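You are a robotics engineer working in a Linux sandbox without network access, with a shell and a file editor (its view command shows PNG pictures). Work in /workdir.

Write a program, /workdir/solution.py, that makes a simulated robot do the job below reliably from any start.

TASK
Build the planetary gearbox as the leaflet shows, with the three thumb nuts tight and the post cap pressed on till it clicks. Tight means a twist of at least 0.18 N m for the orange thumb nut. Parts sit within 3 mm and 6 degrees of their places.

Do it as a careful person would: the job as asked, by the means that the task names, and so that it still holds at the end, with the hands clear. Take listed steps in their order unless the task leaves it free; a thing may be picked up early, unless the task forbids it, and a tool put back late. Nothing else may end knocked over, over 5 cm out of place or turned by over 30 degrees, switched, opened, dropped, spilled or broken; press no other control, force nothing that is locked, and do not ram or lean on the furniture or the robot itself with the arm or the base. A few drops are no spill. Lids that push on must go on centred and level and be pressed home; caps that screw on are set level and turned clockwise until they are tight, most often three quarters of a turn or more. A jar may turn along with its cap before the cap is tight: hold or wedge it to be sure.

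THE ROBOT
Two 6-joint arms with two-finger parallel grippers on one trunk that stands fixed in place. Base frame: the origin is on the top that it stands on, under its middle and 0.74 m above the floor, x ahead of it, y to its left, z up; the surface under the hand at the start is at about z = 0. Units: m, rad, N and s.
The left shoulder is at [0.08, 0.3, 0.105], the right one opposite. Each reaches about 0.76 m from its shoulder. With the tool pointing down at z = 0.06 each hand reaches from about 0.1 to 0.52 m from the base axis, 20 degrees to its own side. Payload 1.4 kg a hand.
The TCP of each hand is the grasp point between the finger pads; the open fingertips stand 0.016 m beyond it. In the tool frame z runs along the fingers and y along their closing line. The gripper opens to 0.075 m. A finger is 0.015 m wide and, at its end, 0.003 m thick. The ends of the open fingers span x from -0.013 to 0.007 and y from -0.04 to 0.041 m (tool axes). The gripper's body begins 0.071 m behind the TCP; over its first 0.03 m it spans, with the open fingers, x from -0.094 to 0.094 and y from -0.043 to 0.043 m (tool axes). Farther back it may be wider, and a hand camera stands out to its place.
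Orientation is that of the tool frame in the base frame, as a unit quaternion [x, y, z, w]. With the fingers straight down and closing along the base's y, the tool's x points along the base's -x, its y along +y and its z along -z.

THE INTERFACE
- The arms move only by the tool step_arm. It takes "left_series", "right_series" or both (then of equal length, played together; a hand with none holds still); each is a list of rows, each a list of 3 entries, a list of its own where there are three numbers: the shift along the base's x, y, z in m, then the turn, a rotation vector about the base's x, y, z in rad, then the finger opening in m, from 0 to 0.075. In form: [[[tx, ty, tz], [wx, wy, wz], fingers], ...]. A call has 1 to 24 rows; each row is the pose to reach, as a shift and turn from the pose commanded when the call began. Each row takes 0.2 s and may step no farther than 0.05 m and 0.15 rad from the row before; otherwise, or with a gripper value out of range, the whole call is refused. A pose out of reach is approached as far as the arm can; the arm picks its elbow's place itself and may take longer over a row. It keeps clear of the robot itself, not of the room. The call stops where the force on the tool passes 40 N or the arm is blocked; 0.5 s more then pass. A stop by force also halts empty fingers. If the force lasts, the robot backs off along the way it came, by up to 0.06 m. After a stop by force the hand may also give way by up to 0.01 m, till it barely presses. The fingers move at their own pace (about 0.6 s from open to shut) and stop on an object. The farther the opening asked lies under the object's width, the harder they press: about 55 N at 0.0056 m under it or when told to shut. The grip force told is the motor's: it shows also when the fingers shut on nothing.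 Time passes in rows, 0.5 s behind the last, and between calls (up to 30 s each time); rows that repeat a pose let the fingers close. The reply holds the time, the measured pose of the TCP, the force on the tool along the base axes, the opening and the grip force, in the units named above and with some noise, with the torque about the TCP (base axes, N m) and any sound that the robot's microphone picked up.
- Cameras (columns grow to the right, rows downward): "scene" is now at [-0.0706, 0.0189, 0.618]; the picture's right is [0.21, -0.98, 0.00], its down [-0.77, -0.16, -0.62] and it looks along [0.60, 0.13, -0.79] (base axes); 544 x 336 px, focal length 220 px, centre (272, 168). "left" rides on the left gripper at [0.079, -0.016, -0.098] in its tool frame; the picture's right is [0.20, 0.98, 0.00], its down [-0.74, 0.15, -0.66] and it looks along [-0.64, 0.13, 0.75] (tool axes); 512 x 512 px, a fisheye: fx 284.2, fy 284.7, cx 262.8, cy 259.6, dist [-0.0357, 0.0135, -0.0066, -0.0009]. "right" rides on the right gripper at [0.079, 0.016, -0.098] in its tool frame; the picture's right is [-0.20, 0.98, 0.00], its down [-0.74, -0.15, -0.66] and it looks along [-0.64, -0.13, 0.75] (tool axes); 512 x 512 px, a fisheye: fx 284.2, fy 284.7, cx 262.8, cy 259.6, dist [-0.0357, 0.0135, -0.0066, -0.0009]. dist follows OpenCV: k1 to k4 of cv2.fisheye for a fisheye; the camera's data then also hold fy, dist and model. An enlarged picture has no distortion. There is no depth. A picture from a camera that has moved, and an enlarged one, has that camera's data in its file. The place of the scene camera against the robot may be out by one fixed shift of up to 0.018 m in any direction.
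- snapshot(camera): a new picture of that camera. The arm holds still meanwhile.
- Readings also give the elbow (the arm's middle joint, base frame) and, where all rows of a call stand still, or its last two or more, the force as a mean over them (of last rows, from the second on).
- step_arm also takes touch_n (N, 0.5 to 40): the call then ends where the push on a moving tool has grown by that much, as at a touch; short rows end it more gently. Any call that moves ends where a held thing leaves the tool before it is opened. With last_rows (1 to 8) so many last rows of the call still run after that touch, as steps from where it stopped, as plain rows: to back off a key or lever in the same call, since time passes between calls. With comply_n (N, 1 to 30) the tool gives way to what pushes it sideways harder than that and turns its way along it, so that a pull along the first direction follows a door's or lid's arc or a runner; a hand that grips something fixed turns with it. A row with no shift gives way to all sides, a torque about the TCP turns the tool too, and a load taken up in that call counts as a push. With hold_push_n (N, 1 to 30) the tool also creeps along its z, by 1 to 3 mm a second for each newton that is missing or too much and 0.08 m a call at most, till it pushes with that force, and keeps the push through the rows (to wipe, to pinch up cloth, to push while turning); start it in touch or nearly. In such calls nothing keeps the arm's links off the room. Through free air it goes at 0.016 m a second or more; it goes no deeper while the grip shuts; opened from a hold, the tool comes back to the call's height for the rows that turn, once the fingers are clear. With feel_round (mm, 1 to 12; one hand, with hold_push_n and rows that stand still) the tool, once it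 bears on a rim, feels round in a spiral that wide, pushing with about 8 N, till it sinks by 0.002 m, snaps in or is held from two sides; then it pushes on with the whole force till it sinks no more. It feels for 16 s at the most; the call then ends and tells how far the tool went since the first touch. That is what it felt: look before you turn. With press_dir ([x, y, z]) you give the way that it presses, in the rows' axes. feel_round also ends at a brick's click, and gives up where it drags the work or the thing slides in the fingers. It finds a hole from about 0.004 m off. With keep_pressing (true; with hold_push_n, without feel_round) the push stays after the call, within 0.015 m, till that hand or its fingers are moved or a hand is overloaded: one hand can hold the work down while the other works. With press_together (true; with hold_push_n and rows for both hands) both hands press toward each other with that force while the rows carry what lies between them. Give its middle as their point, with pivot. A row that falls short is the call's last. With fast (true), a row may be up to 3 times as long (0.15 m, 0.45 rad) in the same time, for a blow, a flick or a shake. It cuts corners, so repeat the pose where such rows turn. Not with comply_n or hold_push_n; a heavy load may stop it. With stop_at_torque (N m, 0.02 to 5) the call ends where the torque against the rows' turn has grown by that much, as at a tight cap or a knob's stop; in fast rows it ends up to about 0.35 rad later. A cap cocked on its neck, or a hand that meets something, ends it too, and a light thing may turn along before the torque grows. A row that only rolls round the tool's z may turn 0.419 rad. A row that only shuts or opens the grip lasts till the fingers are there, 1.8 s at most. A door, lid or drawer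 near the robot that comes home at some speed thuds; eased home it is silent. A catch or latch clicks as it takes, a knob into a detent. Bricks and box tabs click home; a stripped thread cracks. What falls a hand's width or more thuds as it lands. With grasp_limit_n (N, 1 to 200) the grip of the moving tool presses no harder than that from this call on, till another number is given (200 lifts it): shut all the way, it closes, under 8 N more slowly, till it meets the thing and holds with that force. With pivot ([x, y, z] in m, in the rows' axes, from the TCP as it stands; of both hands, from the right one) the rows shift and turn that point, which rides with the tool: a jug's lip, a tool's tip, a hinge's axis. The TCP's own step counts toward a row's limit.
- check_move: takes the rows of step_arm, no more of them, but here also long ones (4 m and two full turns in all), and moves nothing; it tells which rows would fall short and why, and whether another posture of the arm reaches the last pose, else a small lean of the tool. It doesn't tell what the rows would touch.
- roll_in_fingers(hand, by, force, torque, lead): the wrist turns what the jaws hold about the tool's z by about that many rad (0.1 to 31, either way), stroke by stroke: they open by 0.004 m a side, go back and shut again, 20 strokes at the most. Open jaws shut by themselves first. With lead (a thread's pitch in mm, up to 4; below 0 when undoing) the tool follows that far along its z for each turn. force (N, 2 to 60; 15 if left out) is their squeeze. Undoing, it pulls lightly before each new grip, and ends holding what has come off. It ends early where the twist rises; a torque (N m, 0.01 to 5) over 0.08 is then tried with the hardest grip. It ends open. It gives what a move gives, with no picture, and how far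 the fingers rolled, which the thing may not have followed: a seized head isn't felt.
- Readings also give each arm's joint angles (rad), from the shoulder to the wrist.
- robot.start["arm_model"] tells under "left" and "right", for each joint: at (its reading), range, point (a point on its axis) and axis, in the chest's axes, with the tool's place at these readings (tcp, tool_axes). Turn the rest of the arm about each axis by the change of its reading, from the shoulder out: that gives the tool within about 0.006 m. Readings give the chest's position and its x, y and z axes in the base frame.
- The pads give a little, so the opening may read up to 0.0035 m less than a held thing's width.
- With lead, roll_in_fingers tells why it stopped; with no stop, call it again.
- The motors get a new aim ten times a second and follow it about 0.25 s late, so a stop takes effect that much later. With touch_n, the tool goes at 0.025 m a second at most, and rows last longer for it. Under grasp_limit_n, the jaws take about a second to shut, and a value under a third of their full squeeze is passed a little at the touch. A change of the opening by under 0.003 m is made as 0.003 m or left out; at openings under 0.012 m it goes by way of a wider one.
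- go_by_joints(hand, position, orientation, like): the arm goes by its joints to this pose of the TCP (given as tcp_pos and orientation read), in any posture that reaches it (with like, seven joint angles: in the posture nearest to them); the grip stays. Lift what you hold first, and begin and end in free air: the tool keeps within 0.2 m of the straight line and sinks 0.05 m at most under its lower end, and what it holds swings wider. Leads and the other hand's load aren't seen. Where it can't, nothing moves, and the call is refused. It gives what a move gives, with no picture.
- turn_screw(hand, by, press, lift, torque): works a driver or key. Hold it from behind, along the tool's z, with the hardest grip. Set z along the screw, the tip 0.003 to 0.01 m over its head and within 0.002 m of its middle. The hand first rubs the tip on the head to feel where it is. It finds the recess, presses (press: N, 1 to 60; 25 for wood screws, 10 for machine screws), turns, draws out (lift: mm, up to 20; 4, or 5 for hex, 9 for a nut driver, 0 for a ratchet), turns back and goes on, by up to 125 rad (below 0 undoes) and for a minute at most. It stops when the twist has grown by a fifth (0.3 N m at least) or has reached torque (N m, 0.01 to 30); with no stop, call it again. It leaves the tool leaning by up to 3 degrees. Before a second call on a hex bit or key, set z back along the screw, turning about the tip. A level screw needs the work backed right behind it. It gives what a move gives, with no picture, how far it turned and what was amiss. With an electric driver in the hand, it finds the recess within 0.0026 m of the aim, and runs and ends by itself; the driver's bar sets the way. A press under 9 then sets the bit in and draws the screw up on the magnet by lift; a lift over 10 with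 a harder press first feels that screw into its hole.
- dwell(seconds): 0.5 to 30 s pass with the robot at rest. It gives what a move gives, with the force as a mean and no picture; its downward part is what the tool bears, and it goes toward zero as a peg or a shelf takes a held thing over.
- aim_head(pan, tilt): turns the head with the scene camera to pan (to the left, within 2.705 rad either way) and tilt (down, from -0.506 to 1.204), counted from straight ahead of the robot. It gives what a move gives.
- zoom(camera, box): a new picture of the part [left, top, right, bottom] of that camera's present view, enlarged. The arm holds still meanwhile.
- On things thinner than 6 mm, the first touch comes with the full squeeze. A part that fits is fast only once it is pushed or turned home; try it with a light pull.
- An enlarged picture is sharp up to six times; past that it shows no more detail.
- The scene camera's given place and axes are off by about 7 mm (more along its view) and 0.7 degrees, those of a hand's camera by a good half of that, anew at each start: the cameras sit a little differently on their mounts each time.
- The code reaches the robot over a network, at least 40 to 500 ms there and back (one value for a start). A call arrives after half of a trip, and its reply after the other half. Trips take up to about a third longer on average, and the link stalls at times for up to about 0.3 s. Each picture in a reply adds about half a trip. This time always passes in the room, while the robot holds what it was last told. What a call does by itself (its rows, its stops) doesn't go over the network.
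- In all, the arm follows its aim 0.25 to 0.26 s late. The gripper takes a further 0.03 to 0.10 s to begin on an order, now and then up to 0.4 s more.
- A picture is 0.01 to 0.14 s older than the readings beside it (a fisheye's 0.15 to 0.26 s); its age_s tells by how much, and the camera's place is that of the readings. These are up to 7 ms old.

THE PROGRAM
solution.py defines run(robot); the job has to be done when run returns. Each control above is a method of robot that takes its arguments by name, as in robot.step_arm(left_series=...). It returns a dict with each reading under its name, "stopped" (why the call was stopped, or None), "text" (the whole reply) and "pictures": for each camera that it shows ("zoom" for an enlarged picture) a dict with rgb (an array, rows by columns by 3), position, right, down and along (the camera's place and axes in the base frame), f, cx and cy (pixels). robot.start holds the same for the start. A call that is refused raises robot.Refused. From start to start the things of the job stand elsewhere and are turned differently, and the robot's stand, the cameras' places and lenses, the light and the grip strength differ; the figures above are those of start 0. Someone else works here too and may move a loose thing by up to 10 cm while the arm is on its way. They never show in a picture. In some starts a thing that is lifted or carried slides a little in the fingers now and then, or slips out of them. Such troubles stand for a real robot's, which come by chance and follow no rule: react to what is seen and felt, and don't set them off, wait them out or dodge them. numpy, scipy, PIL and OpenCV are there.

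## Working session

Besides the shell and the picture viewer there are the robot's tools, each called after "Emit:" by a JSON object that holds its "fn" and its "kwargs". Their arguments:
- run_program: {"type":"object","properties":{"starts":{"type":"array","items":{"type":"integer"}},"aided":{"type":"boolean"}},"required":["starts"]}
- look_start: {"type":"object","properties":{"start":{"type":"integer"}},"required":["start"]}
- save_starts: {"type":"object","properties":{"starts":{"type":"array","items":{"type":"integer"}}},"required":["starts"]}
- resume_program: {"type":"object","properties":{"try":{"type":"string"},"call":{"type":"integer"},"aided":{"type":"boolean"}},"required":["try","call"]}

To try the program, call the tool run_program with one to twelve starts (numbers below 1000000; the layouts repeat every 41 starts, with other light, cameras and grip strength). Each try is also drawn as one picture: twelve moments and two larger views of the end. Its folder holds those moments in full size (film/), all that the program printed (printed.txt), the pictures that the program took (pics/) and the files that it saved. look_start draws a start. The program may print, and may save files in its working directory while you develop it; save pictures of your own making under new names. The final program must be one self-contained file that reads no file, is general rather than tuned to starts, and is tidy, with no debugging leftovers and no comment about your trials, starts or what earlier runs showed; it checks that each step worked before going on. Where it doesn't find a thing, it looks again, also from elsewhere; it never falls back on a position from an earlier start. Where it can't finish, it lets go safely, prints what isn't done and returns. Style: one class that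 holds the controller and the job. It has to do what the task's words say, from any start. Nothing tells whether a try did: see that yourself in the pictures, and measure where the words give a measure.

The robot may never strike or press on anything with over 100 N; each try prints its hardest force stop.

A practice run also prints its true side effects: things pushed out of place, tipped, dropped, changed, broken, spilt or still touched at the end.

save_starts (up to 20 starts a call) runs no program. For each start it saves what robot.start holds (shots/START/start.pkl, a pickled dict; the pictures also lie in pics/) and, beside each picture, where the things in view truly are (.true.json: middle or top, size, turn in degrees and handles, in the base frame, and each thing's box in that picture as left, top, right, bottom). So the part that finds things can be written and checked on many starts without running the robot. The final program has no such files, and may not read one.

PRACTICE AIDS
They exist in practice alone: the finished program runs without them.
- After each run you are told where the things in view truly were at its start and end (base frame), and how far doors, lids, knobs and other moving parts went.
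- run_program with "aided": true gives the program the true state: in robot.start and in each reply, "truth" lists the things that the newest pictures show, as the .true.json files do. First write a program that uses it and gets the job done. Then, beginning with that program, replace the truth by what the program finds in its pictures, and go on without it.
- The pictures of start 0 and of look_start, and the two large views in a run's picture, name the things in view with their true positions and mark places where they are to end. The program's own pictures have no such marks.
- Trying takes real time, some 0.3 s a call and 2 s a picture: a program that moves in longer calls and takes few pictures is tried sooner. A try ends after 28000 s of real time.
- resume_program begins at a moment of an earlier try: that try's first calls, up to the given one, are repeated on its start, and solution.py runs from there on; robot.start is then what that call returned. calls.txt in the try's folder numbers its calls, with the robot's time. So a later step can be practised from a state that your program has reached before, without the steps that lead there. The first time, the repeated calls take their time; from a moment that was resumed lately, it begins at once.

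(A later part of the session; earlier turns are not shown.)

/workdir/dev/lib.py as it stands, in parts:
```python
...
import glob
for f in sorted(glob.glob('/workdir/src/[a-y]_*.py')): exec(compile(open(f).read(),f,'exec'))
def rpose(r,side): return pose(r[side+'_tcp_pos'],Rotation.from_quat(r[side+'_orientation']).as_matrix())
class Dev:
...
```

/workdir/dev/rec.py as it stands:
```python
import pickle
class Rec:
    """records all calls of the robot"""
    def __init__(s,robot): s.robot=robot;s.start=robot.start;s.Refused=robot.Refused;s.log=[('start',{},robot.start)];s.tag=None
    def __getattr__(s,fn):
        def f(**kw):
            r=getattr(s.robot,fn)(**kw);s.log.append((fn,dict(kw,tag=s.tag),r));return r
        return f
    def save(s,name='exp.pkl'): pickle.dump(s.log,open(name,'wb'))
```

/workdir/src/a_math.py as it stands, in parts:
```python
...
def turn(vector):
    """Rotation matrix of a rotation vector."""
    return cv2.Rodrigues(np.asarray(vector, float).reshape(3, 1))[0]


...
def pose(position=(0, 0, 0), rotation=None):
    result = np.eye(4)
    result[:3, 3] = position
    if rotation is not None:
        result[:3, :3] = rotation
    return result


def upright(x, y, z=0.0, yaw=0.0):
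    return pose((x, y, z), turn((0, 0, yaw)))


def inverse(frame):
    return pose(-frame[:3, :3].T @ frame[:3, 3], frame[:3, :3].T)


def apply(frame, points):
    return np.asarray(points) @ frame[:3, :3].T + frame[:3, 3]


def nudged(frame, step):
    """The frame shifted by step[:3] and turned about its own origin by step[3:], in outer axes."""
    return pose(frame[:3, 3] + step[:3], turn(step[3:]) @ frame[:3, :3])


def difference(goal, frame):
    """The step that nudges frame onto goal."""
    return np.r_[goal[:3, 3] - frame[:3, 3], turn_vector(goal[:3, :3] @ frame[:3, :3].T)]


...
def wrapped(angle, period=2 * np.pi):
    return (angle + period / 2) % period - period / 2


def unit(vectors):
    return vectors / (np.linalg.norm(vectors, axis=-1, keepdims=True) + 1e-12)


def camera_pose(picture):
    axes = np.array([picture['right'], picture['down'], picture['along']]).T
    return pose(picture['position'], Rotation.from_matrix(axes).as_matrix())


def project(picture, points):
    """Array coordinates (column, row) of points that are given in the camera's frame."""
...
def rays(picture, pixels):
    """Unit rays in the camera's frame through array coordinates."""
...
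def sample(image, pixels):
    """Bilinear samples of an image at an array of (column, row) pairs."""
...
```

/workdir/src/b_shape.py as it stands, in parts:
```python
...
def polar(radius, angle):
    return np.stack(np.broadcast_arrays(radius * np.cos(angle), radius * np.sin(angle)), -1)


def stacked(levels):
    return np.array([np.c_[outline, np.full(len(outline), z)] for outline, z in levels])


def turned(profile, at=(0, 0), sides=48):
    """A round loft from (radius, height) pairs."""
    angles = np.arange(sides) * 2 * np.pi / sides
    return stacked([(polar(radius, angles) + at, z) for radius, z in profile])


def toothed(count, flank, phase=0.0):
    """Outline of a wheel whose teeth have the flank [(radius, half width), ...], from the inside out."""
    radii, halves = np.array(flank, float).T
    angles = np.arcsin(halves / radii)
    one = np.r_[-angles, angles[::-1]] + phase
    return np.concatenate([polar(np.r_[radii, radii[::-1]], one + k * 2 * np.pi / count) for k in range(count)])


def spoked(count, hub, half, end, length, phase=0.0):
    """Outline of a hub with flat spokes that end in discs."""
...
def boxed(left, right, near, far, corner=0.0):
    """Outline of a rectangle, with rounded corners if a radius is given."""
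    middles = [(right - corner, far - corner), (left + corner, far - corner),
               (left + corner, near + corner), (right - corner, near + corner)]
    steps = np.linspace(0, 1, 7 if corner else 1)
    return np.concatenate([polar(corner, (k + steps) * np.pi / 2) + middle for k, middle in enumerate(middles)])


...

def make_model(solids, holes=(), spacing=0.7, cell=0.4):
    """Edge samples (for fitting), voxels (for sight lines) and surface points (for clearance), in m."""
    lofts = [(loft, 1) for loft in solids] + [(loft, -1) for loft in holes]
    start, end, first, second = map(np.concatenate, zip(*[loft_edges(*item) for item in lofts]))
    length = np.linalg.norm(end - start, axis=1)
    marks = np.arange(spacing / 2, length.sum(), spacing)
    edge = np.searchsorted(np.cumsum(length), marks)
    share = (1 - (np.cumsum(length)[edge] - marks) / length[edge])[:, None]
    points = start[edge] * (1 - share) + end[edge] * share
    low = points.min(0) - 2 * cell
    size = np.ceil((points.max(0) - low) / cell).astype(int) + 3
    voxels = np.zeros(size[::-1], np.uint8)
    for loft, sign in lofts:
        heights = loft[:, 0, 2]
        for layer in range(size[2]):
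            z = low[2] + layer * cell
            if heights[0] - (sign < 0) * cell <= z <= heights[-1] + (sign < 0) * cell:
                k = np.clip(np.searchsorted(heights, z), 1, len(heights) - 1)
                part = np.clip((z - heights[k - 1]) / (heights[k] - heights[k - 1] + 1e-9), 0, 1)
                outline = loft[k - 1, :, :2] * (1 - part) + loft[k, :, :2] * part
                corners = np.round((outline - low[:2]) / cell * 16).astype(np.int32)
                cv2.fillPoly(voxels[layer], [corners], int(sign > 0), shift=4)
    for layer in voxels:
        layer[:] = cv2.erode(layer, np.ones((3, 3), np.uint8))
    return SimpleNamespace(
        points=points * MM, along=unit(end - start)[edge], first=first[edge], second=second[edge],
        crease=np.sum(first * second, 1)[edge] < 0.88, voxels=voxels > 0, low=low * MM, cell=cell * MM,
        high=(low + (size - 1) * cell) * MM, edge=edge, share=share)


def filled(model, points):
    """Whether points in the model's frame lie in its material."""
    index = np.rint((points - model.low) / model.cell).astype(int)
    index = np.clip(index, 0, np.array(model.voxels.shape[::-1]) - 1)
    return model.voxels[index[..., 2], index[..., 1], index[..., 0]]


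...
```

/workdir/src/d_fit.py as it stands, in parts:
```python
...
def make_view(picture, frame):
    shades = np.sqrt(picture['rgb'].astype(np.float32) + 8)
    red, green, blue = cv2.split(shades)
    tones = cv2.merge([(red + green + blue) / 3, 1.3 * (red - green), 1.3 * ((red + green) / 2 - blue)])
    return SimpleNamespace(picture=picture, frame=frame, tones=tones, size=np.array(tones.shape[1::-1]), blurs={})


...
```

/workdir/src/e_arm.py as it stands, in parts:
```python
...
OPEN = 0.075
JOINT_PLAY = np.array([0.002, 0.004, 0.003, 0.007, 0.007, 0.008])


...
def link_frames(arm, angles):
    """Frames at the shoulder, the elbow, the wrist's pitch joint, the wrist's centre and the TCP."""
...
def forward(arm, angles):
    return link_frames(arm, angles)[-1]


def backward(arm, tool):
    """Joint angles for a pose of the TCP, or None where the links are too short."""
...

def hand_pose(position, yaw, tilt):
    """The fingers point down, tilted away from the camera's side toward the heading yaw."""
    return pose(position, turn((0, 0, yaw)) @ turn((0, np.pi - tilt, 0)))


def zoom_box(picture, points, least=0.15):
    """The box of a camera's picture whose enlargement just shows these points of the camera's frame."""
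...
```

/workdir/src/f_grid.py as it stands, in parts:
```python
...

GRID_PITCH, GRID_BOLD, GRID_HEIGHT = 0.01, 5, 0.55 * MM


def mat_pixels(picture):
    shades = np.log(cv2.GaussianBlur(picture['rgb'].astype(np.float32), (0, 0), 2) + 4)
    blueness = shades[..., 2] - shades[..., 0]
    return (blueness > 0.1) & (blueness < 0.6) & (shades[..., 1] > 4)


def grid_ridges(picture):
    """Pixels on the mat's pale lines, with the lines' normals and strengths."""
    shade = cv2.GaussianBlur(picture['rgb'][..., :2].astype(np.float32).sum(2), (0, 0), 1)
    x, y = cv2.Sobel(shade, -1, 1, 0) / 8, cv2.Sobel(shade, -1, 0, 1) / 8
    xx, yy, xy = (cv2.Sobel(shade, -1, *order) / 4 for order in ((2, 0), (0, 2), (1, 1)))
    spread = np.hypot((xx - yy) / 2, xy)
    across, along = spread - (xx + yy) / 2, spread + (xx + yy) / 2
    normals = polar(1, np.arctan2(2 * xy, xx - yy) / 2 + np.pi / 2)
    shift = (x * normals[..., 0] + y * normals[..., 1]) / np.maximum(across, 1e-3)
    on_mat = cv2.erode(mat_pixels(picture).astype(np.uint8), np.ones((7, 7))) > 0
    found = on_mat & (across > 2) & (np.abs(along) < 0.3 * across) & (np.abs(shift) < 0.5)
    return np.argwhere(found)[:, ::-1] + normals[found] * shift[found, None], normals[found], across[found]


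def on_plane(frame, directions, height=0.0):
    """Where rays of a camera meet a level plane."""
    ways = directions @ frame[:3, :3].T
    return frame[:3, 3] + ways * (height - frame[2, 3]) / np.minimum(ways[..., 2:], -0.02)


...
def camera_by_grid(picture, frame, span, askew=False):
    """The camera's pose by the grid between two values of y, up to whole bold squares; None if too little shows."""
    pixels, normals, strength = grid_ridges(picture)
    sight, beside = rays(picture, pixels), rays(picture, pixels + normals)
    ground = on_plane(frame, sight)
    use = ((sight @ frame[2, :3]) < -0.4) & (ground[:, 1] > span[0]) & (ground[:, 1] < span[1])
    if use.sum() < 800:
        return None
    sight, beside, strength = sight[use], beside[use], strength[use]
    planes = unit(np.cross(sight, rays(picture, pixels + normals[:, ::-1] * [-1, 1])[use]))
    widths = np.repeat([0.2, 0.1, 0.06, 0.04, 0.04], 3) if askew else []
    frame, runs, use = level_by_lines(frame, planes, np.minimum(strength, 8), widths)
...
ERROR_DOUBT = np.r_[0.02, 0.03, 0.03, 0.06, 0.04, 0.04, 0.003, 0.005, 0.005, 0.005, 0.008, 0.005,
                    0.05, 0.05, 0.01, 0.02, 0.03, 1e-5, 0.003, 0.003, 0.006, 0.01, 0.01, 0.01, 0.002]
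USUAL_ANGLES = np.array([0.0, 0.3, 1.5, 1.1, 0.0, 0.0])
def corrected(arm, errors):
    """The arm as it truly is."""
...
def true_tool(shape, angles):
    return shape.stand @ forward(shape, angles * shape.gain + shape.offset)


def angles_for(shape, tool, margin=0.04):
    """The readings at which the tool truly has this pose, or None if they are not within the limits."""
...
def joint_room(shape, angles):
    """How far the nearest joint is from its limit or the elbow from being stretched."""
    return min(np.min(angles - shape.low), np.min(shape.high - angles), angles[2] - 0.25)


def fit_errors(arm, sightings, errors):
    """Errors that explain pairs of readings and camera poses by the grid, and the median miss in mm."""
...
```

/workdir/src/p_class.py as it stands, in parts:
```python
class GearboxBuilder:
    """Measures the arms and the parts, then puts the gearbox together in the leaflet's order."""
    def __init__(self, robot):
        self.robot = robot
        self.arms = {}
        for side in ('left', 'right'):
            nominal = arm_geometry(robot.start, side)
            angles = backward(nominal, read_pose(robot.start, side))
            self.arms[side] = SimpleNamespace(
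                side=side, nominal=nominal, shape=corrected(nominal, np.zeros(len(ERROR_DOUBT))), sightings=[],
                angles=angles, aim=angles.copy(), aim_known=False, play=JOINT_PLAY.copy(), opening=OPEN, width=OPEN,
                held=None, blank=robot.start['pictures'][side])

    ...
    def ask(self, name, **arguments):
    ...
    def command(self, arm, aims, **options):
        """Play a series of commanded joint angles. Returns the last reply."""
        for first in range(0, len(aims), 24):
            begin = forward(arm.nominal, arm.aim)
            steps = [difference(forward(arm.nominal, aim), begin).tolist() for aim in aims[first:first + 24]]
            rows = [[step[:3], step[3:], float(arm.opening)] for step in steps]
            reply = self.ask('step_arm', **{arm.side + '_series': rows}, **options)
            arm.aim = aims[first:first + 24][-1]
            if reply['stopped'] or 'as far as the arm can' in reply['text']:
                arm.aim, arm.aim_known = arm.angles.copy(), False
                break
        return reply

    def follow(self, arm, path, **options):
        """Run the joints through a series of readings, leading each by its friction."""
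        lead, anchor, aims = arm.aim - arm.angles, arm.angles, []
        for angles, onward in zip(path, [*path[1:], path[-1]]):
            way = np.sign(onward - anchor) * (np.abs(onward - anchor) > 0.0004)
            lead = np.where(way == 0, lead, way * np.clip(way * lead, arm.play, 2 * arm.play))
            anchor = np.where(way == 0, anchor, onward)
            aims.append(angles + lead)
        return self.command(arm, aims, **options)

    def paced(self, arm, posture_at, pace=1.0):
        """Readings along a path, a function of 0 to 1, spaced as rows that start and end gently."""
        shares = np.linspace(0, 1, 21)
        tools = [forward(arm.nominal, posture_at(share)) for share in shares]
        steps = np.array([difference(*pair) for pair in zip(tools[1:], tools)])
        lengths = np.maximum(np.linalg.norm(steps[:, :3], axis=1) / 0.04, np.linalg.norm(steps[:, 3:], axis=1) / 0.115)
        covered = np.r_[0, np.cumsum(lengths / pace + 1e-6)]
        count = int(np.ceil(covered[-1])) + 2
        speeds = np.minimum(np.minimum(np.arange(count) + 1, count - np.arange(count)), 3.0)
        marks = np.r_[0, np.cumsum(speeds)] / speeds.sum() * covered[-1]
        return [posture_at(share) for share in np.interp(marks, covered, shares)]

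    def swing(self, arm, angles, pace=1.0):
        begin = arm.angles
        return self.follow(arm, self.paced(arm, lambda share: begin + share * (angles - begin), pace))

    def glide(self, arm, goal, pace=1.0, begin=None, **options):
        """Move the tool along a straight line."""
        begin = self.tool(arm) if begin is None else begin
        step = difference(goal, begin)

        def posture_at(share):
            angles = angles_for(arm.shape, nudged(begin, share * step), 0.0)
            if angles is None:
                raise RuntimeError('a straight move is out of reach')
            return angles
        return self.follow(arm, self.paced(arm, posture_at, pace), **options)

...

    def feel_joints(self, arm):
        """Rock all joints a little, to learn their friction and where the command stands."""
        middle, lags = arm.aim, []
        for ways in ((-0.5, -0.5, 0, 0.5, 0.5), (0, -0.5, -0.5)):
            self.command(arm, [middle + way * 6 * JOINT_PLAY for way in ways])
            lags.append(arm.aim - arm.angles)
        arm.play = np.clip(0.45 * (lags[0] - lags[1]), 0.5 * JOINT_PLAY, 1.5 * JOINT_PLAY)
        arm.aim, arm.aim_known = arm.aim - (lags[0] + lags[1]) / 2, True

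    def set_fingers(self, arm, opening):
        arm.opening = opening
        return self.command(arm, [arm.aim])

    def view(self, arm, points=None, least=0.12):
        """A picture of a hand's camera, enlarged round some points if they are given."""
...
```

View /tmp/m.png

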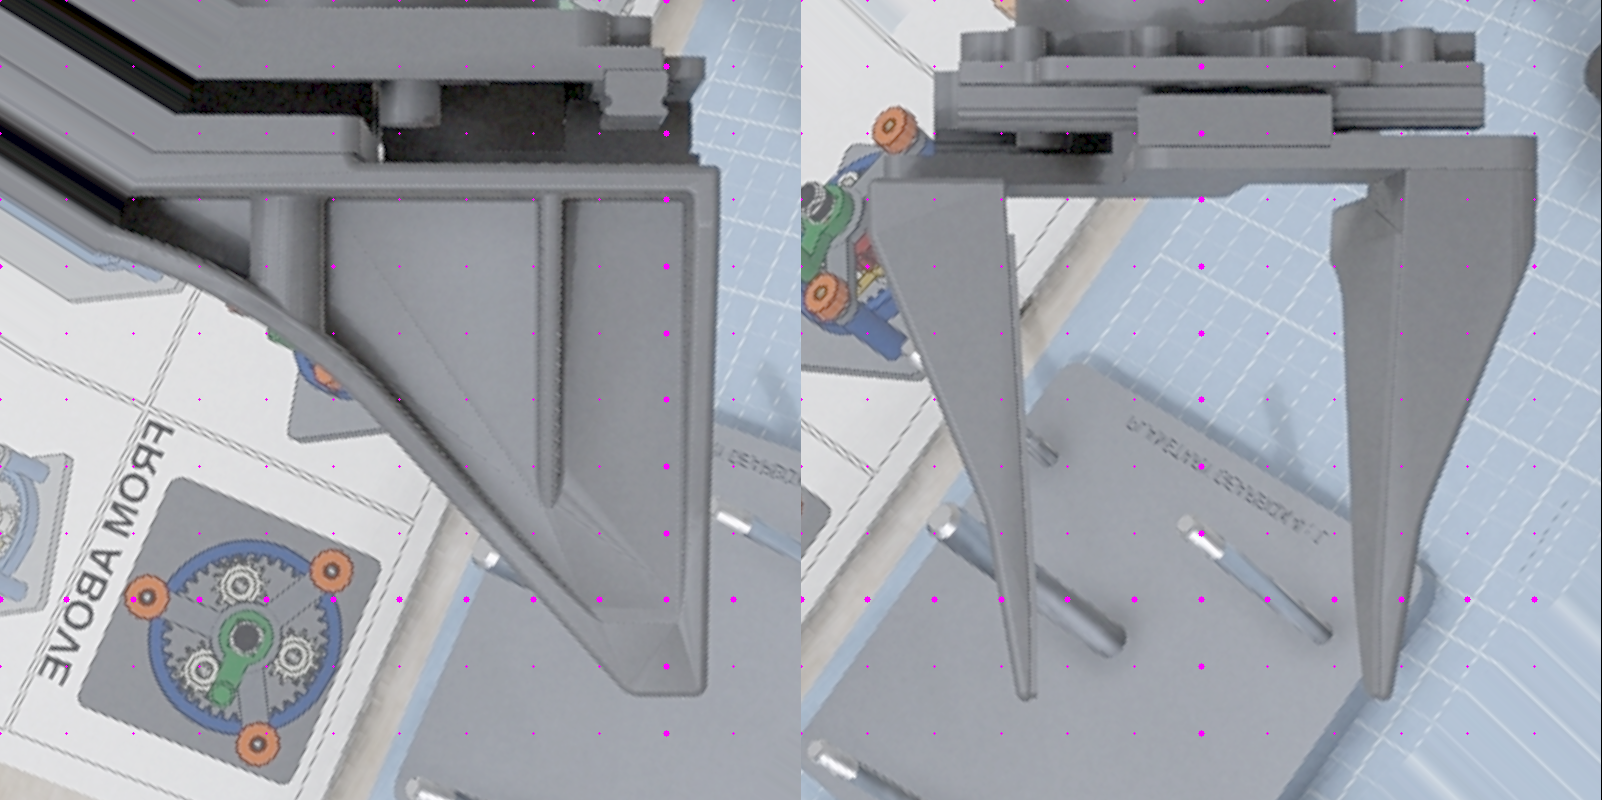

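```bash
cd /workdir; python3 - <<'EOF'
s=open('src/b_shape.py').read()
old=s[s.index("    for layer in voxels:\n"):s.index("def filled(")]
new='''    core = np.array([cv2.erode(layer, np.ones((3, 3), np.uint8)) for layer in voxels]) > 0
    inner = core & np.roll(core, 1, 0) & np.roll(core, -1, 0)
    skin = np.argwhere((voxels > 0) & ~inner)[:, ::-1] * cell + low
    return SimpleNamespace(
        points=points * MM, along=unit(end - start)[edge], first=first[edge], second=second[edge],
        crease=np.sum(first * second, 1)[edge] < 0.88, voxels=core, low=low * MM, cell=cell * MM,
        high=(low + (size - 1) * cell) * MM, skin=thinned(skin * MM, 0.7 * MM), edge=edge, share=share)


def thinned(points, spacing):
    """One point of each cube of that size."""
    cubes = np.floor((points - points.min(0)) / spacing).astype(np.int64)
    return points[np.unique(cubes @ [1, 1 << 20, 1 << 40], return_index=True)[1]]


'''
s=s.replace(old,new).replace("def make_model(solids, holes=(), spacing=0.7, cell=0.4):","def make_model(solids, holes=(), spacing=0.7, cell=0.5):")
s=s.replace("def make_model(solids, holes=(), spacing=0.7, cell=0.5):\n    \"\"\"Edge samples (for fitting), voxels (for sight lines) and surface points (for clearance), in m.\"\"\"","def make_model(solids, holes=(), spacing=0.7, cell=0.5):\n    \"\"\"Edge samples (for fitting), voxels (for sight lines) and skin points (for clearance), in m.\"\"\"")
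s=s.replace('''def turned(profile''','''def prism(outline, bottom, top):
    return stacked([(outline, bottom), (outline, top)])


def turned(profile''')
open('src/b_shape.py','w').write(s)
EOF
cat > src/c_parts.py <<'EOF'


# ---------------------------------------------------------------- the parts of the kit (mm, standing upright)

THIRDS = np.radians([90, 210, 330])
STUDS, PINS = polar(62.2, THIRDS), polar(30.1, THIRDS + np.pi)
POST_TOP, STUD_TOP, PIN_TOP = 89.0, 78.0, 30.7


def rod(radius, bottom, top, chamfer=0.0, at=(0, 0)):
    tip = [(radius, top - chamfer), (radius - chamfer, top)] if chamfer else [(radius, top)]
    return turned([(radius, bottom), *tip], at, 24 if radius < 6 else 48 if radius < 20 else 96)


def gear(flank, bevelled, phase=0.0):
    middle, end = toothed(12, flank, phase), toothed(12, bevelled, phase)
    return stacked([(end, 0), (middle, 1.6), (middle, 12.4), (end, 14)])


def part_shapes():
    """The solids and the holes of each kind of part."""
    gaps = toothed(36, [(43.5, 2.9), (45.2, 2.35), (48.0, 1.25)])
    wide_gaps = toothed(36, [(43.7, 3.15), (45.2, 2.9), (48.0, 1.8)])
    lobes = [toothed(14, [(12.15 - less, 2.3), (12.55 - less, 1.7), (12.9 - less, 0.6)]) for less in (0, 0.6)]
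    return {
        'base': ([prism(boxed(-70.2, 70.2, -58.2, 76.2, 7.5), 0, 10), rod(4.8, 10, POST_TOP, 1.6),
                  *[rod(2.75, 10, STUD_TOP, 0.85, at) for at in STUDS]], []),
        'bearing': ([turned([(14.4, 0), (15, 0.6), (15, 8.4), (14.4, 9), (12.3, 9), (12.29, 8.7), (8.06, 8.7),
                             (8.05, 9)])], [rod(5.1, 0, 9)]),
        'carrier': ([prism(spoked(3, 14, 8, 8, 30.1, -np.pi / 2), 0, 7.5),
                     *[rod(4, 7.5, PIN_TOP, 1.6, at) for at in PINS]], [rod(5.2, 0, 7.5)]),
        'ring': ([rod(56.2, 17.3, 30.7, 0.6), *[rod(8.45, 0, 48, 0.6, at) for at in STUDS]],
                 [stacked([(gaps, 17.3), (gaps, 29.3), (wide_gaps, 30.7)]),
                  *[rod(3.35, 0, 48, 0, at) for at in STUDS]]),
        'planet': ([gear([(12.35, 1.86), (14.5, 1.98), (16.97, 0.74)], [(11.85, 0.92), (14.5, 0.48), (15.75, 0.21)]),
                    rod(9, 14, 27, 0.63)], [turned([(4.3, 0), (4.3, 26.4), (4.9, 27)])]),
        'sun': ([gear([(12, 1.57), (13.9, 2.06), (16.85, 0.73)], [(11.5, 0.8), (13.9, 0.5), (15.7, 0.2)], np.pi / 12),
                 rod(11.5, 14, 41, 0.7), prism(boxed(-8, 8, -8, 8), 41, 50)], [rod(5.1, 0, 50)]),
        'cover': ([prism(spoked(3, 21, 8, 9.5, 62.2, np.pi / 2), 0, 8)],
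                  [rod(12.25, 0, 8), *[rod(3.45, 0, 8, 0, at) for at in STUDS]]),
        'nut': ([rod(6, 0, 5.5), stacked([(lobes[0], 5.5), (lobes[0], 15.2), (lobes[1], 15.8)]), rod(4.35, 15.79, 15.81)],
                [rod(3.3, 0, 15.81)]),
        'crank': ([prism(spoked(1, 15.5, 7, 7.5, 35), 0, 10), rod(7.5, 10, 36, 2, (35, 0))],
                  [prism(boxed(-8.45, 8.45, -8.45, 8.45), 0, 10)]),
        'cap': ([turned([(9.6, 0), (10, 0.4), (10, 9.2), (9.5, 10.15), (10, 11.1), (10, 13.5), (8.5, 15)])], []),
    }


# ---------------------------------------------------------------- the gripper (mm, tool frame)

def finger_shape(grown=0.0):
    """The finger on the side of +y, its pad at y = 0."""
    sections = [(-71, -94, 4, 25), (-57, -94, 4, 25), (-45, -61, 3.3, 21), (-28, -41.5, 2.4, 14),
                (-14, -29.5, 1.6, 8.3), (0, -18, 0.9, 5.7), (15.5 + grown, -4.5, 0, 3)]
    return stacked([(boxed(back - grown, 7 + grown, inner - grown, outer + grown), z)
                    for z, back, inner, outer in sections])


def hull_points(model, fine, coarse):
    return np.concatenate([thinned(model.points, fine), thinned(model.skin, coarse)])


def make_gripper():
    """Points on a finger and on the rest of the hand, and both fingers a little enlarged, as they block the view."""
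    finger = make_model([finger_shape()], cell=1.0)
    body = make_model([prism(boxed(-94, 8, -44, 44), -92, -63), prism(boxed(-15, 80, -24, 24), -128, -114),
                       prism(boxed(73, 107, -33, 33), -131, -96)], cell=2.0)
    grown = finger_shape(2.0)
    return SimpleNamespace(
        finger=hull_points(finger, 2.5 * MM, 6 * MM), body=hull_points(body, 7 * MM, 9 * MM),
        blockers=[make_model([loft], cell=1.0) for loft in (grown, grown[:, ::-1] * [1, -1, 1])])


def hand_points(gripper, opening):
    finger = gripper.finger + (0, opening / 2, 0)
    return np.concatenate([finger, finger * [1, -1, 1], gripper.body])
EOF
cat > src/g_room.py <<'EOF'


# ---------------------------------------------------------------- clearance

def relief(bodies, centre, half, cell):
    """For each millimetre of height, the level distance to anything that high, round a centre."""
    low, count = np.asarray(centre[:2]) - half, int(2 * half / cell)
    heights = np.zeros((count, count), np.uint8)
    for model, frame in bodies:
        points = apply(frame, model.skin)
        index = np.floor((points[:, :2] - low) / cell).astype(int)
        inside = np.all((index >= 0) & (index < count), 1)
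        np.maximum.at(heights, tuple(index[inside].T), np.clip(np.rint(points[inside, 2] / MM), 0, 250).astype(np.uint8))
    heights = cv2.morphologyEx(heights, cv2.MORPH_CLOSE, np.ones((2, 2), np.uint8), borderValue=0)
    levels = np.unique(heights)
    layers = [cv2.distanceTransform(np.uint8(heights <= level), cv2.DIST_L2, 5) for level in levels]
    return SimpleNamespace(low=low, cell=cell, layers=(np.minimum(layers, 0.05 / cell) - 0.5) * cell,
                           layer_at=np.searchsorted(levels, np.arange(256), 'right') - 1)


def room_in(land, points):
    """The least level distance from some points to the things that reach as high as they are."""
    index = np.clip(((points[:, :2] - land.low) / land.cell).astype(int), 0, land.layers.shape[1] - 1)
    layer = land.layer_at[np.clip(points[:, 2] / MM, 0, 255).astype(int)]
    return float(land.layers[layer, index[:, 0], index[:, 1]].min())


HAND_BALLS = np.array([[-44, 0, -115, 34], [-44, 0, -165, 38], [-68, 30, -72, 34], [-68, -30, -72, 34],
                       [-18, 32, -68, 32], [-18, -32, -68, 32], [-15, 0, -25, 36], [0, 0, 0, 20], [35, 0, -120, 22],
                       [90, 16, -113, 22], [90, -16, -113, 22]]) * MM


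def arm_balls(arm):
    """Rows of x, y, z and radius that hold the foot and the upper arm, the forearm, and the hand of an arm."""
    shape, angles = arm
    shoulder, elbow, pitch, wrist, tool = [shape.stand @ frame for frame in link_frames(shape, angles * shape.gain + shape.offset)]
    column = [[*shape.foot[:2], z, 0.048] for z in (0.03, 0.07, 0.11)]
    upper = np.linspace([*shoulder[:3, 3], 0.036], [*elbow[:3, 3], 0.046], 7)
    fore = np.linspace([*apply(elbow, (-0.045, 0, 0)), 0.048], [*pitch[:3, 3], 0.042], 7)
    motor = [[*apply(pitch, (out, 0, shape.wrist)), 0.04] for out in (-0.065, 0)]
    return np.r_[column, upper], fore, np.r_[motor, np.c_[apply(tool, HAND_BALLS[:, :3]), HAND_BALLS[:, 3]]]


def ball_gap(some, others):
    return np.min(np.linalg.norm(some[:, None, :3] - others[:, :3], axis=2) - some[:, None, 3] - others[:, 3])
EOF
python3 - <<'EOF'
import time
exec(open('/workdir/dev/lib.py').read())
t=time.time();M={k:make_model(*v) for k,v in part_shapes().items()};print(time.time()-t,{k:(len(m.points),len(m.skin)) for k,m in M.items()})
t=time.time();G=make_gripper();print(time.time()-t,len(G.finger),len(G.body))
t=time.time();l=relief([(m,upright(.3+.03*i,.1)) for i,m in enumerate(M.values())],(.3,.1),.2,.001);print(time.time()-t,l.layers.shape,l.layers.dtype)
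P=hand_points(G,.03);t=time.time()
for i in range(100): room_in(l,apply(hand_pose((.3,.1,.05),0,0),P))
print((time.time()-t)*10,'ms')
EOF
```

```text
0.22367358207702637 {'base': (12008, 102678), 'bearing': (2419, 5222), 'carrier': (4881, 15733), 'ring': (25418, 68297), 'planet': (5596, 12265), 'sun': (6719, 19186), 'cover': (4240, 24428), 'nut': (2784, 5454), 'crank': (3556, 11310), 'cap': (1706, 3606)}
0.01984882354736328 986 838
0.06550407409667969 (26, 400, 400) float32
0.11188745498657227 ms
```

```bash
cd /workdir; python3 - <<'EOF'
s=open('src/g_room.py').read()
s=s.replace('''def arm_balls(arm):
    """Rows of x, y, z and radius that hold the foot and the upper arm, the forearm, and the hand of an arm."""
    shape, angles = arm
    shoulder, elbow, pitch, wrist, tool = [shape.stand @ frame for frame in link_frames(shape, angles * shape.gain + shape.offset)]
''','''def arm_balls(shape, angles):
    """Rows of x, y, z and radius that hold the foot and the upper arm, the forearm, and the hand of an arm."""
    shoulder, elbow, pitch, _, tool = shape.stand @ np.array(link_frames(shape, angles * shape.gain + shape.offset))
''')
s+='''

def with_wrist_at(shape, angles, out, height):
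    """A posture like the given one, with the wrist at that distance from the foot and that height, or None."""
    for pitch in np.arange(min(angles[1:4].sum(), np.pi), 2.0, -0.08):
        rotation = turn((0, pitch, 0))
        raised = backward(shape, pose(np.r_[shape.foot[:2] + (out, 0), height] + rotation @ shape.hand, rotation))
        if raised is not None and joint_room(shape, raised) > 0.05:
            return np.r_[angles[0], raised[1:4], angles[4:]]
    return None


def along_path(corners):
    """A function from 0 to 1 that runs through some postures."""
    corners = np.array(corners)
    marks = np.r_[0, np.cumsum(np.linalg.norm(np.diff(corners, axis=0) * JOINT_WEIGHT, axis=1) + 1e-6)]
    return lambda share: np.array([np.interp(share * marks[-1], marks, column) for column in corners.T])
'''
open('src/g_room.py','w').write(s)
s=open('src/e_arm.py').read()
s=s.replace('''JOINT_PLAY = np.array([0.002, 0.004, 0.003, 0.007, 0.007, 0.008])
''','''JOINT_PLAY = np.array([0.0018, 0.0035, 0.003, 0.0065, 0.007, 0.008])
JOINT_WEIGHT = np.array([1.0, 1.5, 1.5, 1.0, 1.0, 0.6])
PARKED = np.array([0.0, -0.7, 1.7, 1.3, 0.0, 0.0])
''')
s=s.replace('''def hand_pose(''','''def jacobian(arm, angles):
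    tool = forward(arm, angles)
    return np.array([difference(forward(arm, angles + 1e-5 * joint), tool) / 1e-5 for joint in np.eye(6)]).T


def hand_pose(''')
open('src/e_arm.py','w').write(s)
s=open('src/f_grid.py').read()
old=s[s.index("def mat_pixels"):s.index("def grid_ridges")]
s=s.replace(old,'''def log_colours(picture, blur):
    return np.log(cv2.GaussianBlur(picture['rgb'].astype(np.float32), (0, 0), blur) + 4)


def mat_tint(picture, frame):
    """The logarithm of the blue mat's colour in a picture, or None if it hardly shows."""
    pixels = np.mgrid[:picture['rgb'].shape[1]:3, :picture['rgb'].shape[0]:3].reshape(2, -1).T
    x, y, _ = on_plane(frame, rays(picture, pixels)).T
    shades = log_colours(picture, 2)[pixels[:, 1], pixels[:, 0]]
    blueness = shades[:, 2] - shades[:, 0]
    shades = shades[(x > 0.15) & (x < 0.47) & (np.abs(y) < 0.4) & (blueness > 0.1) & (blueness < 0.6) & (shades[:, 1] > 4)]
    return np.median(shades, 0) if len(shades) > 300 else None


def mat_pixels(picture, tint):
    shades = log_colours(picture, 2) - tint
    blueness = shades[..., 2] - shades[..., 0]
    return (blueness > -0.12) & (blueness < 0.25) & (shades[..., 1] > -0.8)


''')
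s=s.replace("def grid_ridges(picture):","def grid_ridges(picture, tint):").replace("mat_pixels(picture).astype","mat_pixels(picture, tint).astype")
s=s.replace("    pixels, normals, strength = grid_ridges(picture)\n","    tint = mat_tint(picture, frame)\n    if tint is None:\n        return None\n    pixels, normals, strength = grid_ridges(picture, tint)\n")
open('src/f_grid.py','w').write(s)

s=open('src/p_class.py').read()
s=s.replace("play=JOINT_PLAY.copy(), ","").replace("aim_known=False, ","").replace("arm.aim, arm.aim_known = arm.angles.copy(), False","arm.aim = arm.angles.copy()")
s=s.replace("arm.play, 2 * arm.play","JOINT_PLAY, 1.5 * JOINT_PLAY")
s=s.replace("held=None, blank=robot.start['pictures'][side])","held=None, tint=None, blank=robot.start['pictures'][side])\n        self.gripper = make_gripper()\n        self.mat = self.grid_shift = None\n        self.parts = []")
old=s[s.index("    def feel_joints"):s.index("    def set_fingers")];s=s.replace(old,'')
old=s[s.index("    def swing"):s.index("    def glide")]
s=s.replace(old,'''    def swing(self, arm, *corners):
        """Move the joints evenly from posture to posture."""
        return self.follow(arm, self.paced(arm, along_path([arm.angles, *corners])))

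''').replace("shares = np.linspace(0, 1, 21)","shares = np.linspace(0, 1, 41)")
open('src/p_class.py','w').write(s)
EOF
cat > src/q_travel.py <<'EOF'

    # ------------------------------------------------------------ keeping clear

    def other_arm(self, arm):
        return self.arms['left' if arm.side == 'right' else 'right']

    def bodies(self, without=()):
        """Models and poses of the things on the table."""
        held = [arm.held for arm in self.arms.values()]
        return [(part.kind.model, part.pose) for part in self.parts
                if part.pose is not None and not any(part is other for other in [*held, *without])]

    def room_gap(self, arm, angles, load=None, beyond=(0, 0)):
        """How far an arm in a posture is from the leaflet, the wall, the head's pole, the other arm and itself.

        The leaflet and the wall are taken to stand at the mat's edges, or at beyond if that is farther out."""
        upper, fore, hand = arm_balls(arm.shape, angles)
        if load is not None:
            hand = np.r_[hand, load]
        moving = np.r_[fore, hand]
        x, y, z, radius = moving.T
        leaflet = (max(self.mat.far, beyond[0]) - x) * 0.94 + z * 0.34 - 0.7 * radius
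        wall = max(self.mat.left + 0.12, beyond[1]) + 0.05 * (z > 0.2) - y - radius
        pole = np.hypot(x, y) - radius - 0.025
        gaps = [leaflet.min(), wall.min(), pole.min(), ball_gap(hand, upper)]
        other = self.other_arm(arm)
        if other.balls is None or np.any(other.balls[0] != other.angles):
            other.balls = other.angles, np.concatenate(arm_balls(other.shape, other.angles))
        return min(*gaps, ball_gap(moving, other.balls[1]))

    def travel(self, arm, goal):
        """Go to a posture by a way that keeps clear of everything."""
        points, load = hand_points(self.gripper, arm.width)[::3], None
        if arm.held is not None:
            load = thinned(apply(arm.held.in_hand, arm.held.kind.model.skin), 6 * MM)
            points, load = np.r_[points, load], thinned(load, 25 * MM)
        land = relief(self.bodies() + self.fixtures(), (0.25, 0.15), 0.7, 4 * MM)

        def gap(angles):
            tool = true_tool(arm.shape, angles)
            lowered = apply(tool, points) - 0.012 * UP
            balls = None if load is None else np.c_[apply(tool, load), np.full(len(load), 0.01)]
            return min(room_in(land, lowered), lowered[:, 2].min() + 0.01, self.room_gap(arm, angles, balls))

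        needed = min(0.02, gap(arm.angles) - 0.002, gap(goal) - 0.002)
        best = (-np.inf, [])
        for way in self.ways(arm, goal):
            posture_at = along_path([arm.angles, *way, goal])
            least = min(gap(posture_at(share)) for share in np.linspace(0.02, 0.98, 40))
            best = max(best, (least, way), key=lambda option: option[0])
            if least >= needed:
                break
        if best[0] < needed - 0.02:
            raise RuntimeError('there is no free way for the %s arm' % arm.side)
        reply = self.swing(arm, *best[1], goal)
        if reply['stopped']:
            raise RuntimeError('the %s arm was stopped on its way' % arm.side)

    def ways(self, arm, goal):
        """Lists of postures to go through, the shorter detours first."""
        yield []
        ends = [arm.angles, goal]
        wrists = [link_frames(arm.shape, angles)[3][:3, 3] - np.r_[arm.shape.foot[:2], 0] for angles in ends]
        for height, nearest, farthest in ((0.3, 0, 1), (0.33, 0.2, 0.33), (0.38, 0.2, 0.26), (0.42, 0.12, 0.16)):
            raised = [with_wrist_at(arm.shape, angles, np.clip(np.hypot(*wrist[:2]), nearest, farthest), max(wrist[2], height))
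                      for angles, wrist in zip(ends, wrists)]
            if all(angles is not None for angles in raised):
                yield from (raised[:1], raised[1:], [(raised[0] + raised[1]) / 2], raised)

    def fixtures(self):
        """The plates under the arms and the pole, and the room that the other kit takes, as bodies."""
        plates = [(self.plate, upright(*arm.shape.foot[:2])) for arm in self.arms.values()]
        return plates + [(self.flange, np.eye(4)), (self.other_kit, upright(self.mat.far, self.mat.right))]

    def park(self, arm):
        self.travel(arm, PARKED)

    # ------------------------------------------------------------ measuring the mat and the arms

    def find_mat(self):
        """Fold the arms away, turn the head to the mat and measure its edges."""
        for arm in self.arms.values():
            wrist = link_frames(arm.shape, arm.angles)[3][:3, 3]
            raised = with_wrist_at(arm.shape, arm.angles, np.hypot(*(wrist - arm.shape.foot)[:2]) - 0.08, wrist[2] + 0.04)
            self.swing(arm, *([] if raised is None else [raised]), np.r_[arm.angles[0], PARKED[1:]], PARKED)
        for pan, tilt in ((0.4, 1.05), (0.1, 0.95), (0.7, 1.0)):
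            self.ask('aim_head', pan=pan, tilt=tilt)
            picture = self.ask('snapshot', camera='scene')['pictures']['scene']
            self.scene = SimpleNamespace(blank=picture, frame=camera_pose(picture), tint=mat_tint(picture, camera_pose(picture)))
            if self.scene.tint is not None and self.measure_mat():
                return
        raise RuntimeError('the cutting mat is not to be seen')

    def measure_mat(self):
        xs, ys = np.arange(0.0, 0.7, 0.004), np.arange(-0.4, 0.9, 0.004)
        ground = np.stack(np.broadcast_arrays(xs[:, None], ys, 0.0), -1)
        picture = self.scene.blank
        on_mat = sample(mat_pixels(picture, self.scene.tint).astype(np.float32),
                        project(picture, apply(inverse(self.scene.frame), ground)))
        rows = on_mat[:, np.abs(ys) < 0.35].mean(1) > 0.3
        if rows.sum() < 40:
            return False
        columns = on_mat[rows].mean(0) > 0.3
        self.mat = SimpleNamespace(near=xs[rows].min(), far=xs[rows].max(), left=ys[columns].max())
        self.mat.right = self.mat.left - MAT_LENGTH
        return True

    def measuring_postures(self, arm, count):
        """Unlike postures, high over the table, from which the hand's camera sees the mat well."""
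        mat, random, options = self.mat, np.random.default_rng(len(arm.sightings)), []
        spots = np.stack(np.meshgrid(np.linspace(mat.near + 0.03, mat.far - 0.03, 8),
                                     np.linspace(mat.right + 0.03, mat.left - 0.03, 15), 0), -1).reshape(-1, 3)
        for _ in range(1500):
            heading, out = random.uniform(-1.4, 1.4), random.uniform(0.19, 0.45)
            position = np.r_[arm.shape.foot[:2] + polar(out, heading), random.uniform(0.155, 0.2)]
            tool = hand_pose(position, heading + random.uniform(-1.7, 1.7), random.uniform(-0.1, 0.5))
            tool = nudged(tool, np.r_[0, 0, 0, random.normal(0, 0.1, 3)])
            angles = angles_for(arm.shape, tool, 0.08)
            if angles is None or not mat.right < position[1] < mat.left:
                continue
            local = apply(inverse(tool @ arm.shape.camera), spots)
            seen = (unit(local)[:, 2] > 0.72) & (local[:, 1] < 0.1 * local[:, 2]) & (np.linalg.norm(local, axis=1) < 0.4)
            if seen.sum() >= 16 and self.room_gap(arm, angles) > 0.04:
                options.append(angles)
        options, chosen = np.array(options), [USUAL_ANGLES]
        for _ in range(min(count, len(options))):
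            apart = np.linalg.norm((options[:, None] - chosen) * (1.5, 1, 1, 1, 1.5, 0.6), axis=2).min(1)
            chosen.append(options[np.argmax(apart)])
        tour, chosen = [arm.angles], chosen[1:]
        while chosen:
            tour.append(chosen.pop(np.argmin(np.linalg.norm((np.array(chosen) - tour[-1]) * JOINT_WEIGHT, axis=1))))
        return tour[1:]

    def calibrate(self, arm):
        """Learn from pictures of the grid how an arm and its camera truly stand. Returns these pictures."""
        span, errors, taken = (self.mat.right + 0.03, self.mat.left + 0.05), np.zeros(len(ERROR_DOUBT)), []
        for _ in range(3):
            for angles in self.measuring_postures(arm, 12):
                self.travel(arm, angles)
                self.ask('dwell', seconds=0.5)
                picture = self.view(arm).picture
                taken.append(SimpleNamespace(angles=arm.angles, picture=picture, seen=None))
            for askew in (True, False):
                for shot in taken:
                    if shot.seen is None:
                        shape = corrected(arm.nominal, errors)
                        shot.seen = camera_by_grid(shot.picture, true_tool(shape, shot.angles) @ shape.camera, span, askew)
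                arm.sightings = [(shot.angles, shot.seen) for shot in taken if shot.seen is not None]
                if arm.sightings:
                    errors, miss = fit_errors(arm.nominal, arm.sightings, errors)
            if len(arm.sightings) >= 9 and miss < 1.2:
                break
        else:
            raise RuntimeError('the %s arm could not be measured against the mat' % arm.side)
        if self.grid_shift is None:
            self.grid_shift = errors[12:14].copy()
        errors[12:14] = wrapped(errors[12:14] - self.grid_shift, GRID_PITCH * GRID_BOLD)
        arm.shape, arm.miss = corrected(arm.nominal, errors), miss
        views = [make_view(shot.picture, true_tool(arm.shape, shot.angles) @ arm.shape.camera) for shot in taken]
        arm.tint = np.median([tint for tint in (mat_tint(view.picture, view.frame) for view in views) if tint is not None], 0)
        return views

    def scene_views(self):
        """Enlarged pictures of the head's camera that together cover the table."""
        mat, pictures = self.mat, []
        xs, ys = np.linspace(-0.04, mat.far + 0.05, 3), np.linspace(mat.right - 0.1, mat.left + 0.06, 4)
        for row in range(2):
            for column in range(3):
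                corners = [(x, y, 0) for x in xs[row:row + 2] + (-0.02, 0.02) for y in ys[column:column + 2] + (-0.02, 0.02)]
                box = zoom_box(self.scene.blank, apply(inverse(self.scene.frame), corners))
                pictures.append(self.ask('zoom', camera='scene', box=box)['pictures']['zoom'])
        return pictures
EOF
python3 - <<'EOF'
s=open('/workdir/src/p_class.py').read()
s=s.replace("held=None, tint=None,","held=None, tint=None, balls=None,")
s=s.replace("        self.mat = self.grid_shift = None\n","""        self.plate = make_model([prism(boxed(-45, 45, -108, 108), 0, 12)], cell=2.0, spacing=5)
        self.flange = make_model([rod(62, 0, 30)], cell=2.0, spacing=5)
        self.other_kit = make_model([prism(boxed(-340, 0, -220, -95), 0, 32), prism(boxed(-340, 0, -400, -220), 0, 100)],
                                    cell=2.0, spacing=20)
        self.scene = self.mat = self.grid_shift = None
""")
open('/workdir/src/p_class.py','w').write(s)
s=open('/workdir/src/f_grid.py').read()
s=s.replace("GRID_PITCH, GRID_BOLD, GRID_HEIGHT = 0.01, 5, 0.55 * MM","GRID_PITCH, GRID_BOLD, GRID_HEIGHT, MAT_LENGTH = 0.01, 5, 0.55 * MM, 0.64")
open('/workdir/src/f_grid.py','w').write(s)
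s=open('/workdir/dev/lib.py').read()
s=s.replace("for f in sorted(glob.glob('/workdir/src/[a-y]_*.py')): exec(compile(open(f).read(),f,'exec'))","SRC=''.join(open(f).read() for f in sorted(glob.glob('/workdir/src/[a-y]_*.py')));BUILT='/tmp/built_%d.py'%os.getpid()\nimport linecache;linecache.cache[BUILT]=(len(SRC),None,SRC.splitlines(True),BUILT);exec(compile(SRC,BUILT,'exec'))")
s=s[:s.index("def rpose")]
open('/workdir/dev/lib.py','w').write(s)
EOF
cat > solution.py <<'EOF'
exec(open('/workdir/dev/lib.py').read())
from rec import Rec
np.set_printoptions(precision=1,suppress=True,linewidth=200)
def run(robot):
    R=Rec(robot);g=GearboxBuilder(R);out={}
    try:
        g.find_mat();out['mat']=g.mat;out['scene']=g.scene;out['tiles']=g.scene_views();out['truth']=robot.start.get('truth')
        for side in ('left','right'):
            a=g.arms[side]
            if side=='right' and g.mat.right>-0.15: break
            vs=g.calibrate(a);out[side]=[(v.picture,v.frame) for v in vs];out[side+'arm']=a;out['grid_shift']=g.grid_shift
            print(side,len(a.sightings),len(vs),round(a.miss,2),a.shape.errors[12:17]*1e3);g.park(a)
    finally: pickle.dump(out,open('survey.pkl','wb'))
EOF
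cat > /tmp/a.py <<'EOF'
exec(open('/workdir/dev/lib.py').read())
class Fake:
    def __init__(s,st): s.start=st
for s,left in ((7,.34),(11,.62)):
    g=GearboxBuilder(Fake(pickle.load(open(f'shots/{s}/start.pkl','rb'))));p=g.robot.start['pictures']['scene']
    g.scene=SimpleNamespace(blank=p,frame=camera_pose(p),tint=mat_tint(p,camera_pose(p)));g.measure_mat();print(g.mat)
    g.mat.left=left;g.mat.right=left-.64
    for a in g.arms.values(): a.angles=PARKED
    for a in g.arms.values():
        t=time.time();P=g.measuring_postures(a,12);print(len(P),time.time()-t)
        def sw(arm,*c): print(len(c),end=' ');arm.angles=c[-1];return dict(stopped=None)
        g.swing=sw;t=time.time()
        for q in P+[PARKED]: g.travel(a,q)
        print(time.time()-t)
EOF
python3 /tmp/a.py
```

```text
namespace(near=np.float64(0.16), far=np.float64(0.492), left=np.float64(0.33200000000000063), right=np.float64(-0.3079999999999994))
12 0.23784112930297852
1 1 1 1 1 1 1 1 1 1 1 1 1 0.4068148136138916
12 0.26603102684020996
1 1 1 1 1 1 1 1 1 1 1 1 1 0.4601404666900635
namespace(near=np.float64(0.224), far=np.float64(0.56), left=np.float64(0.6040000000000009), right=np.float64(-0.035999999999999144))
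12 0.30503416061401367
1 1 1 1 1 1 1 1 1 1 1 1 1 0.41304683685302734
12 0.17611384391784668
1 1 1 1 1 1 1 1 1 1 1 1 1 0.44330930709838867
```

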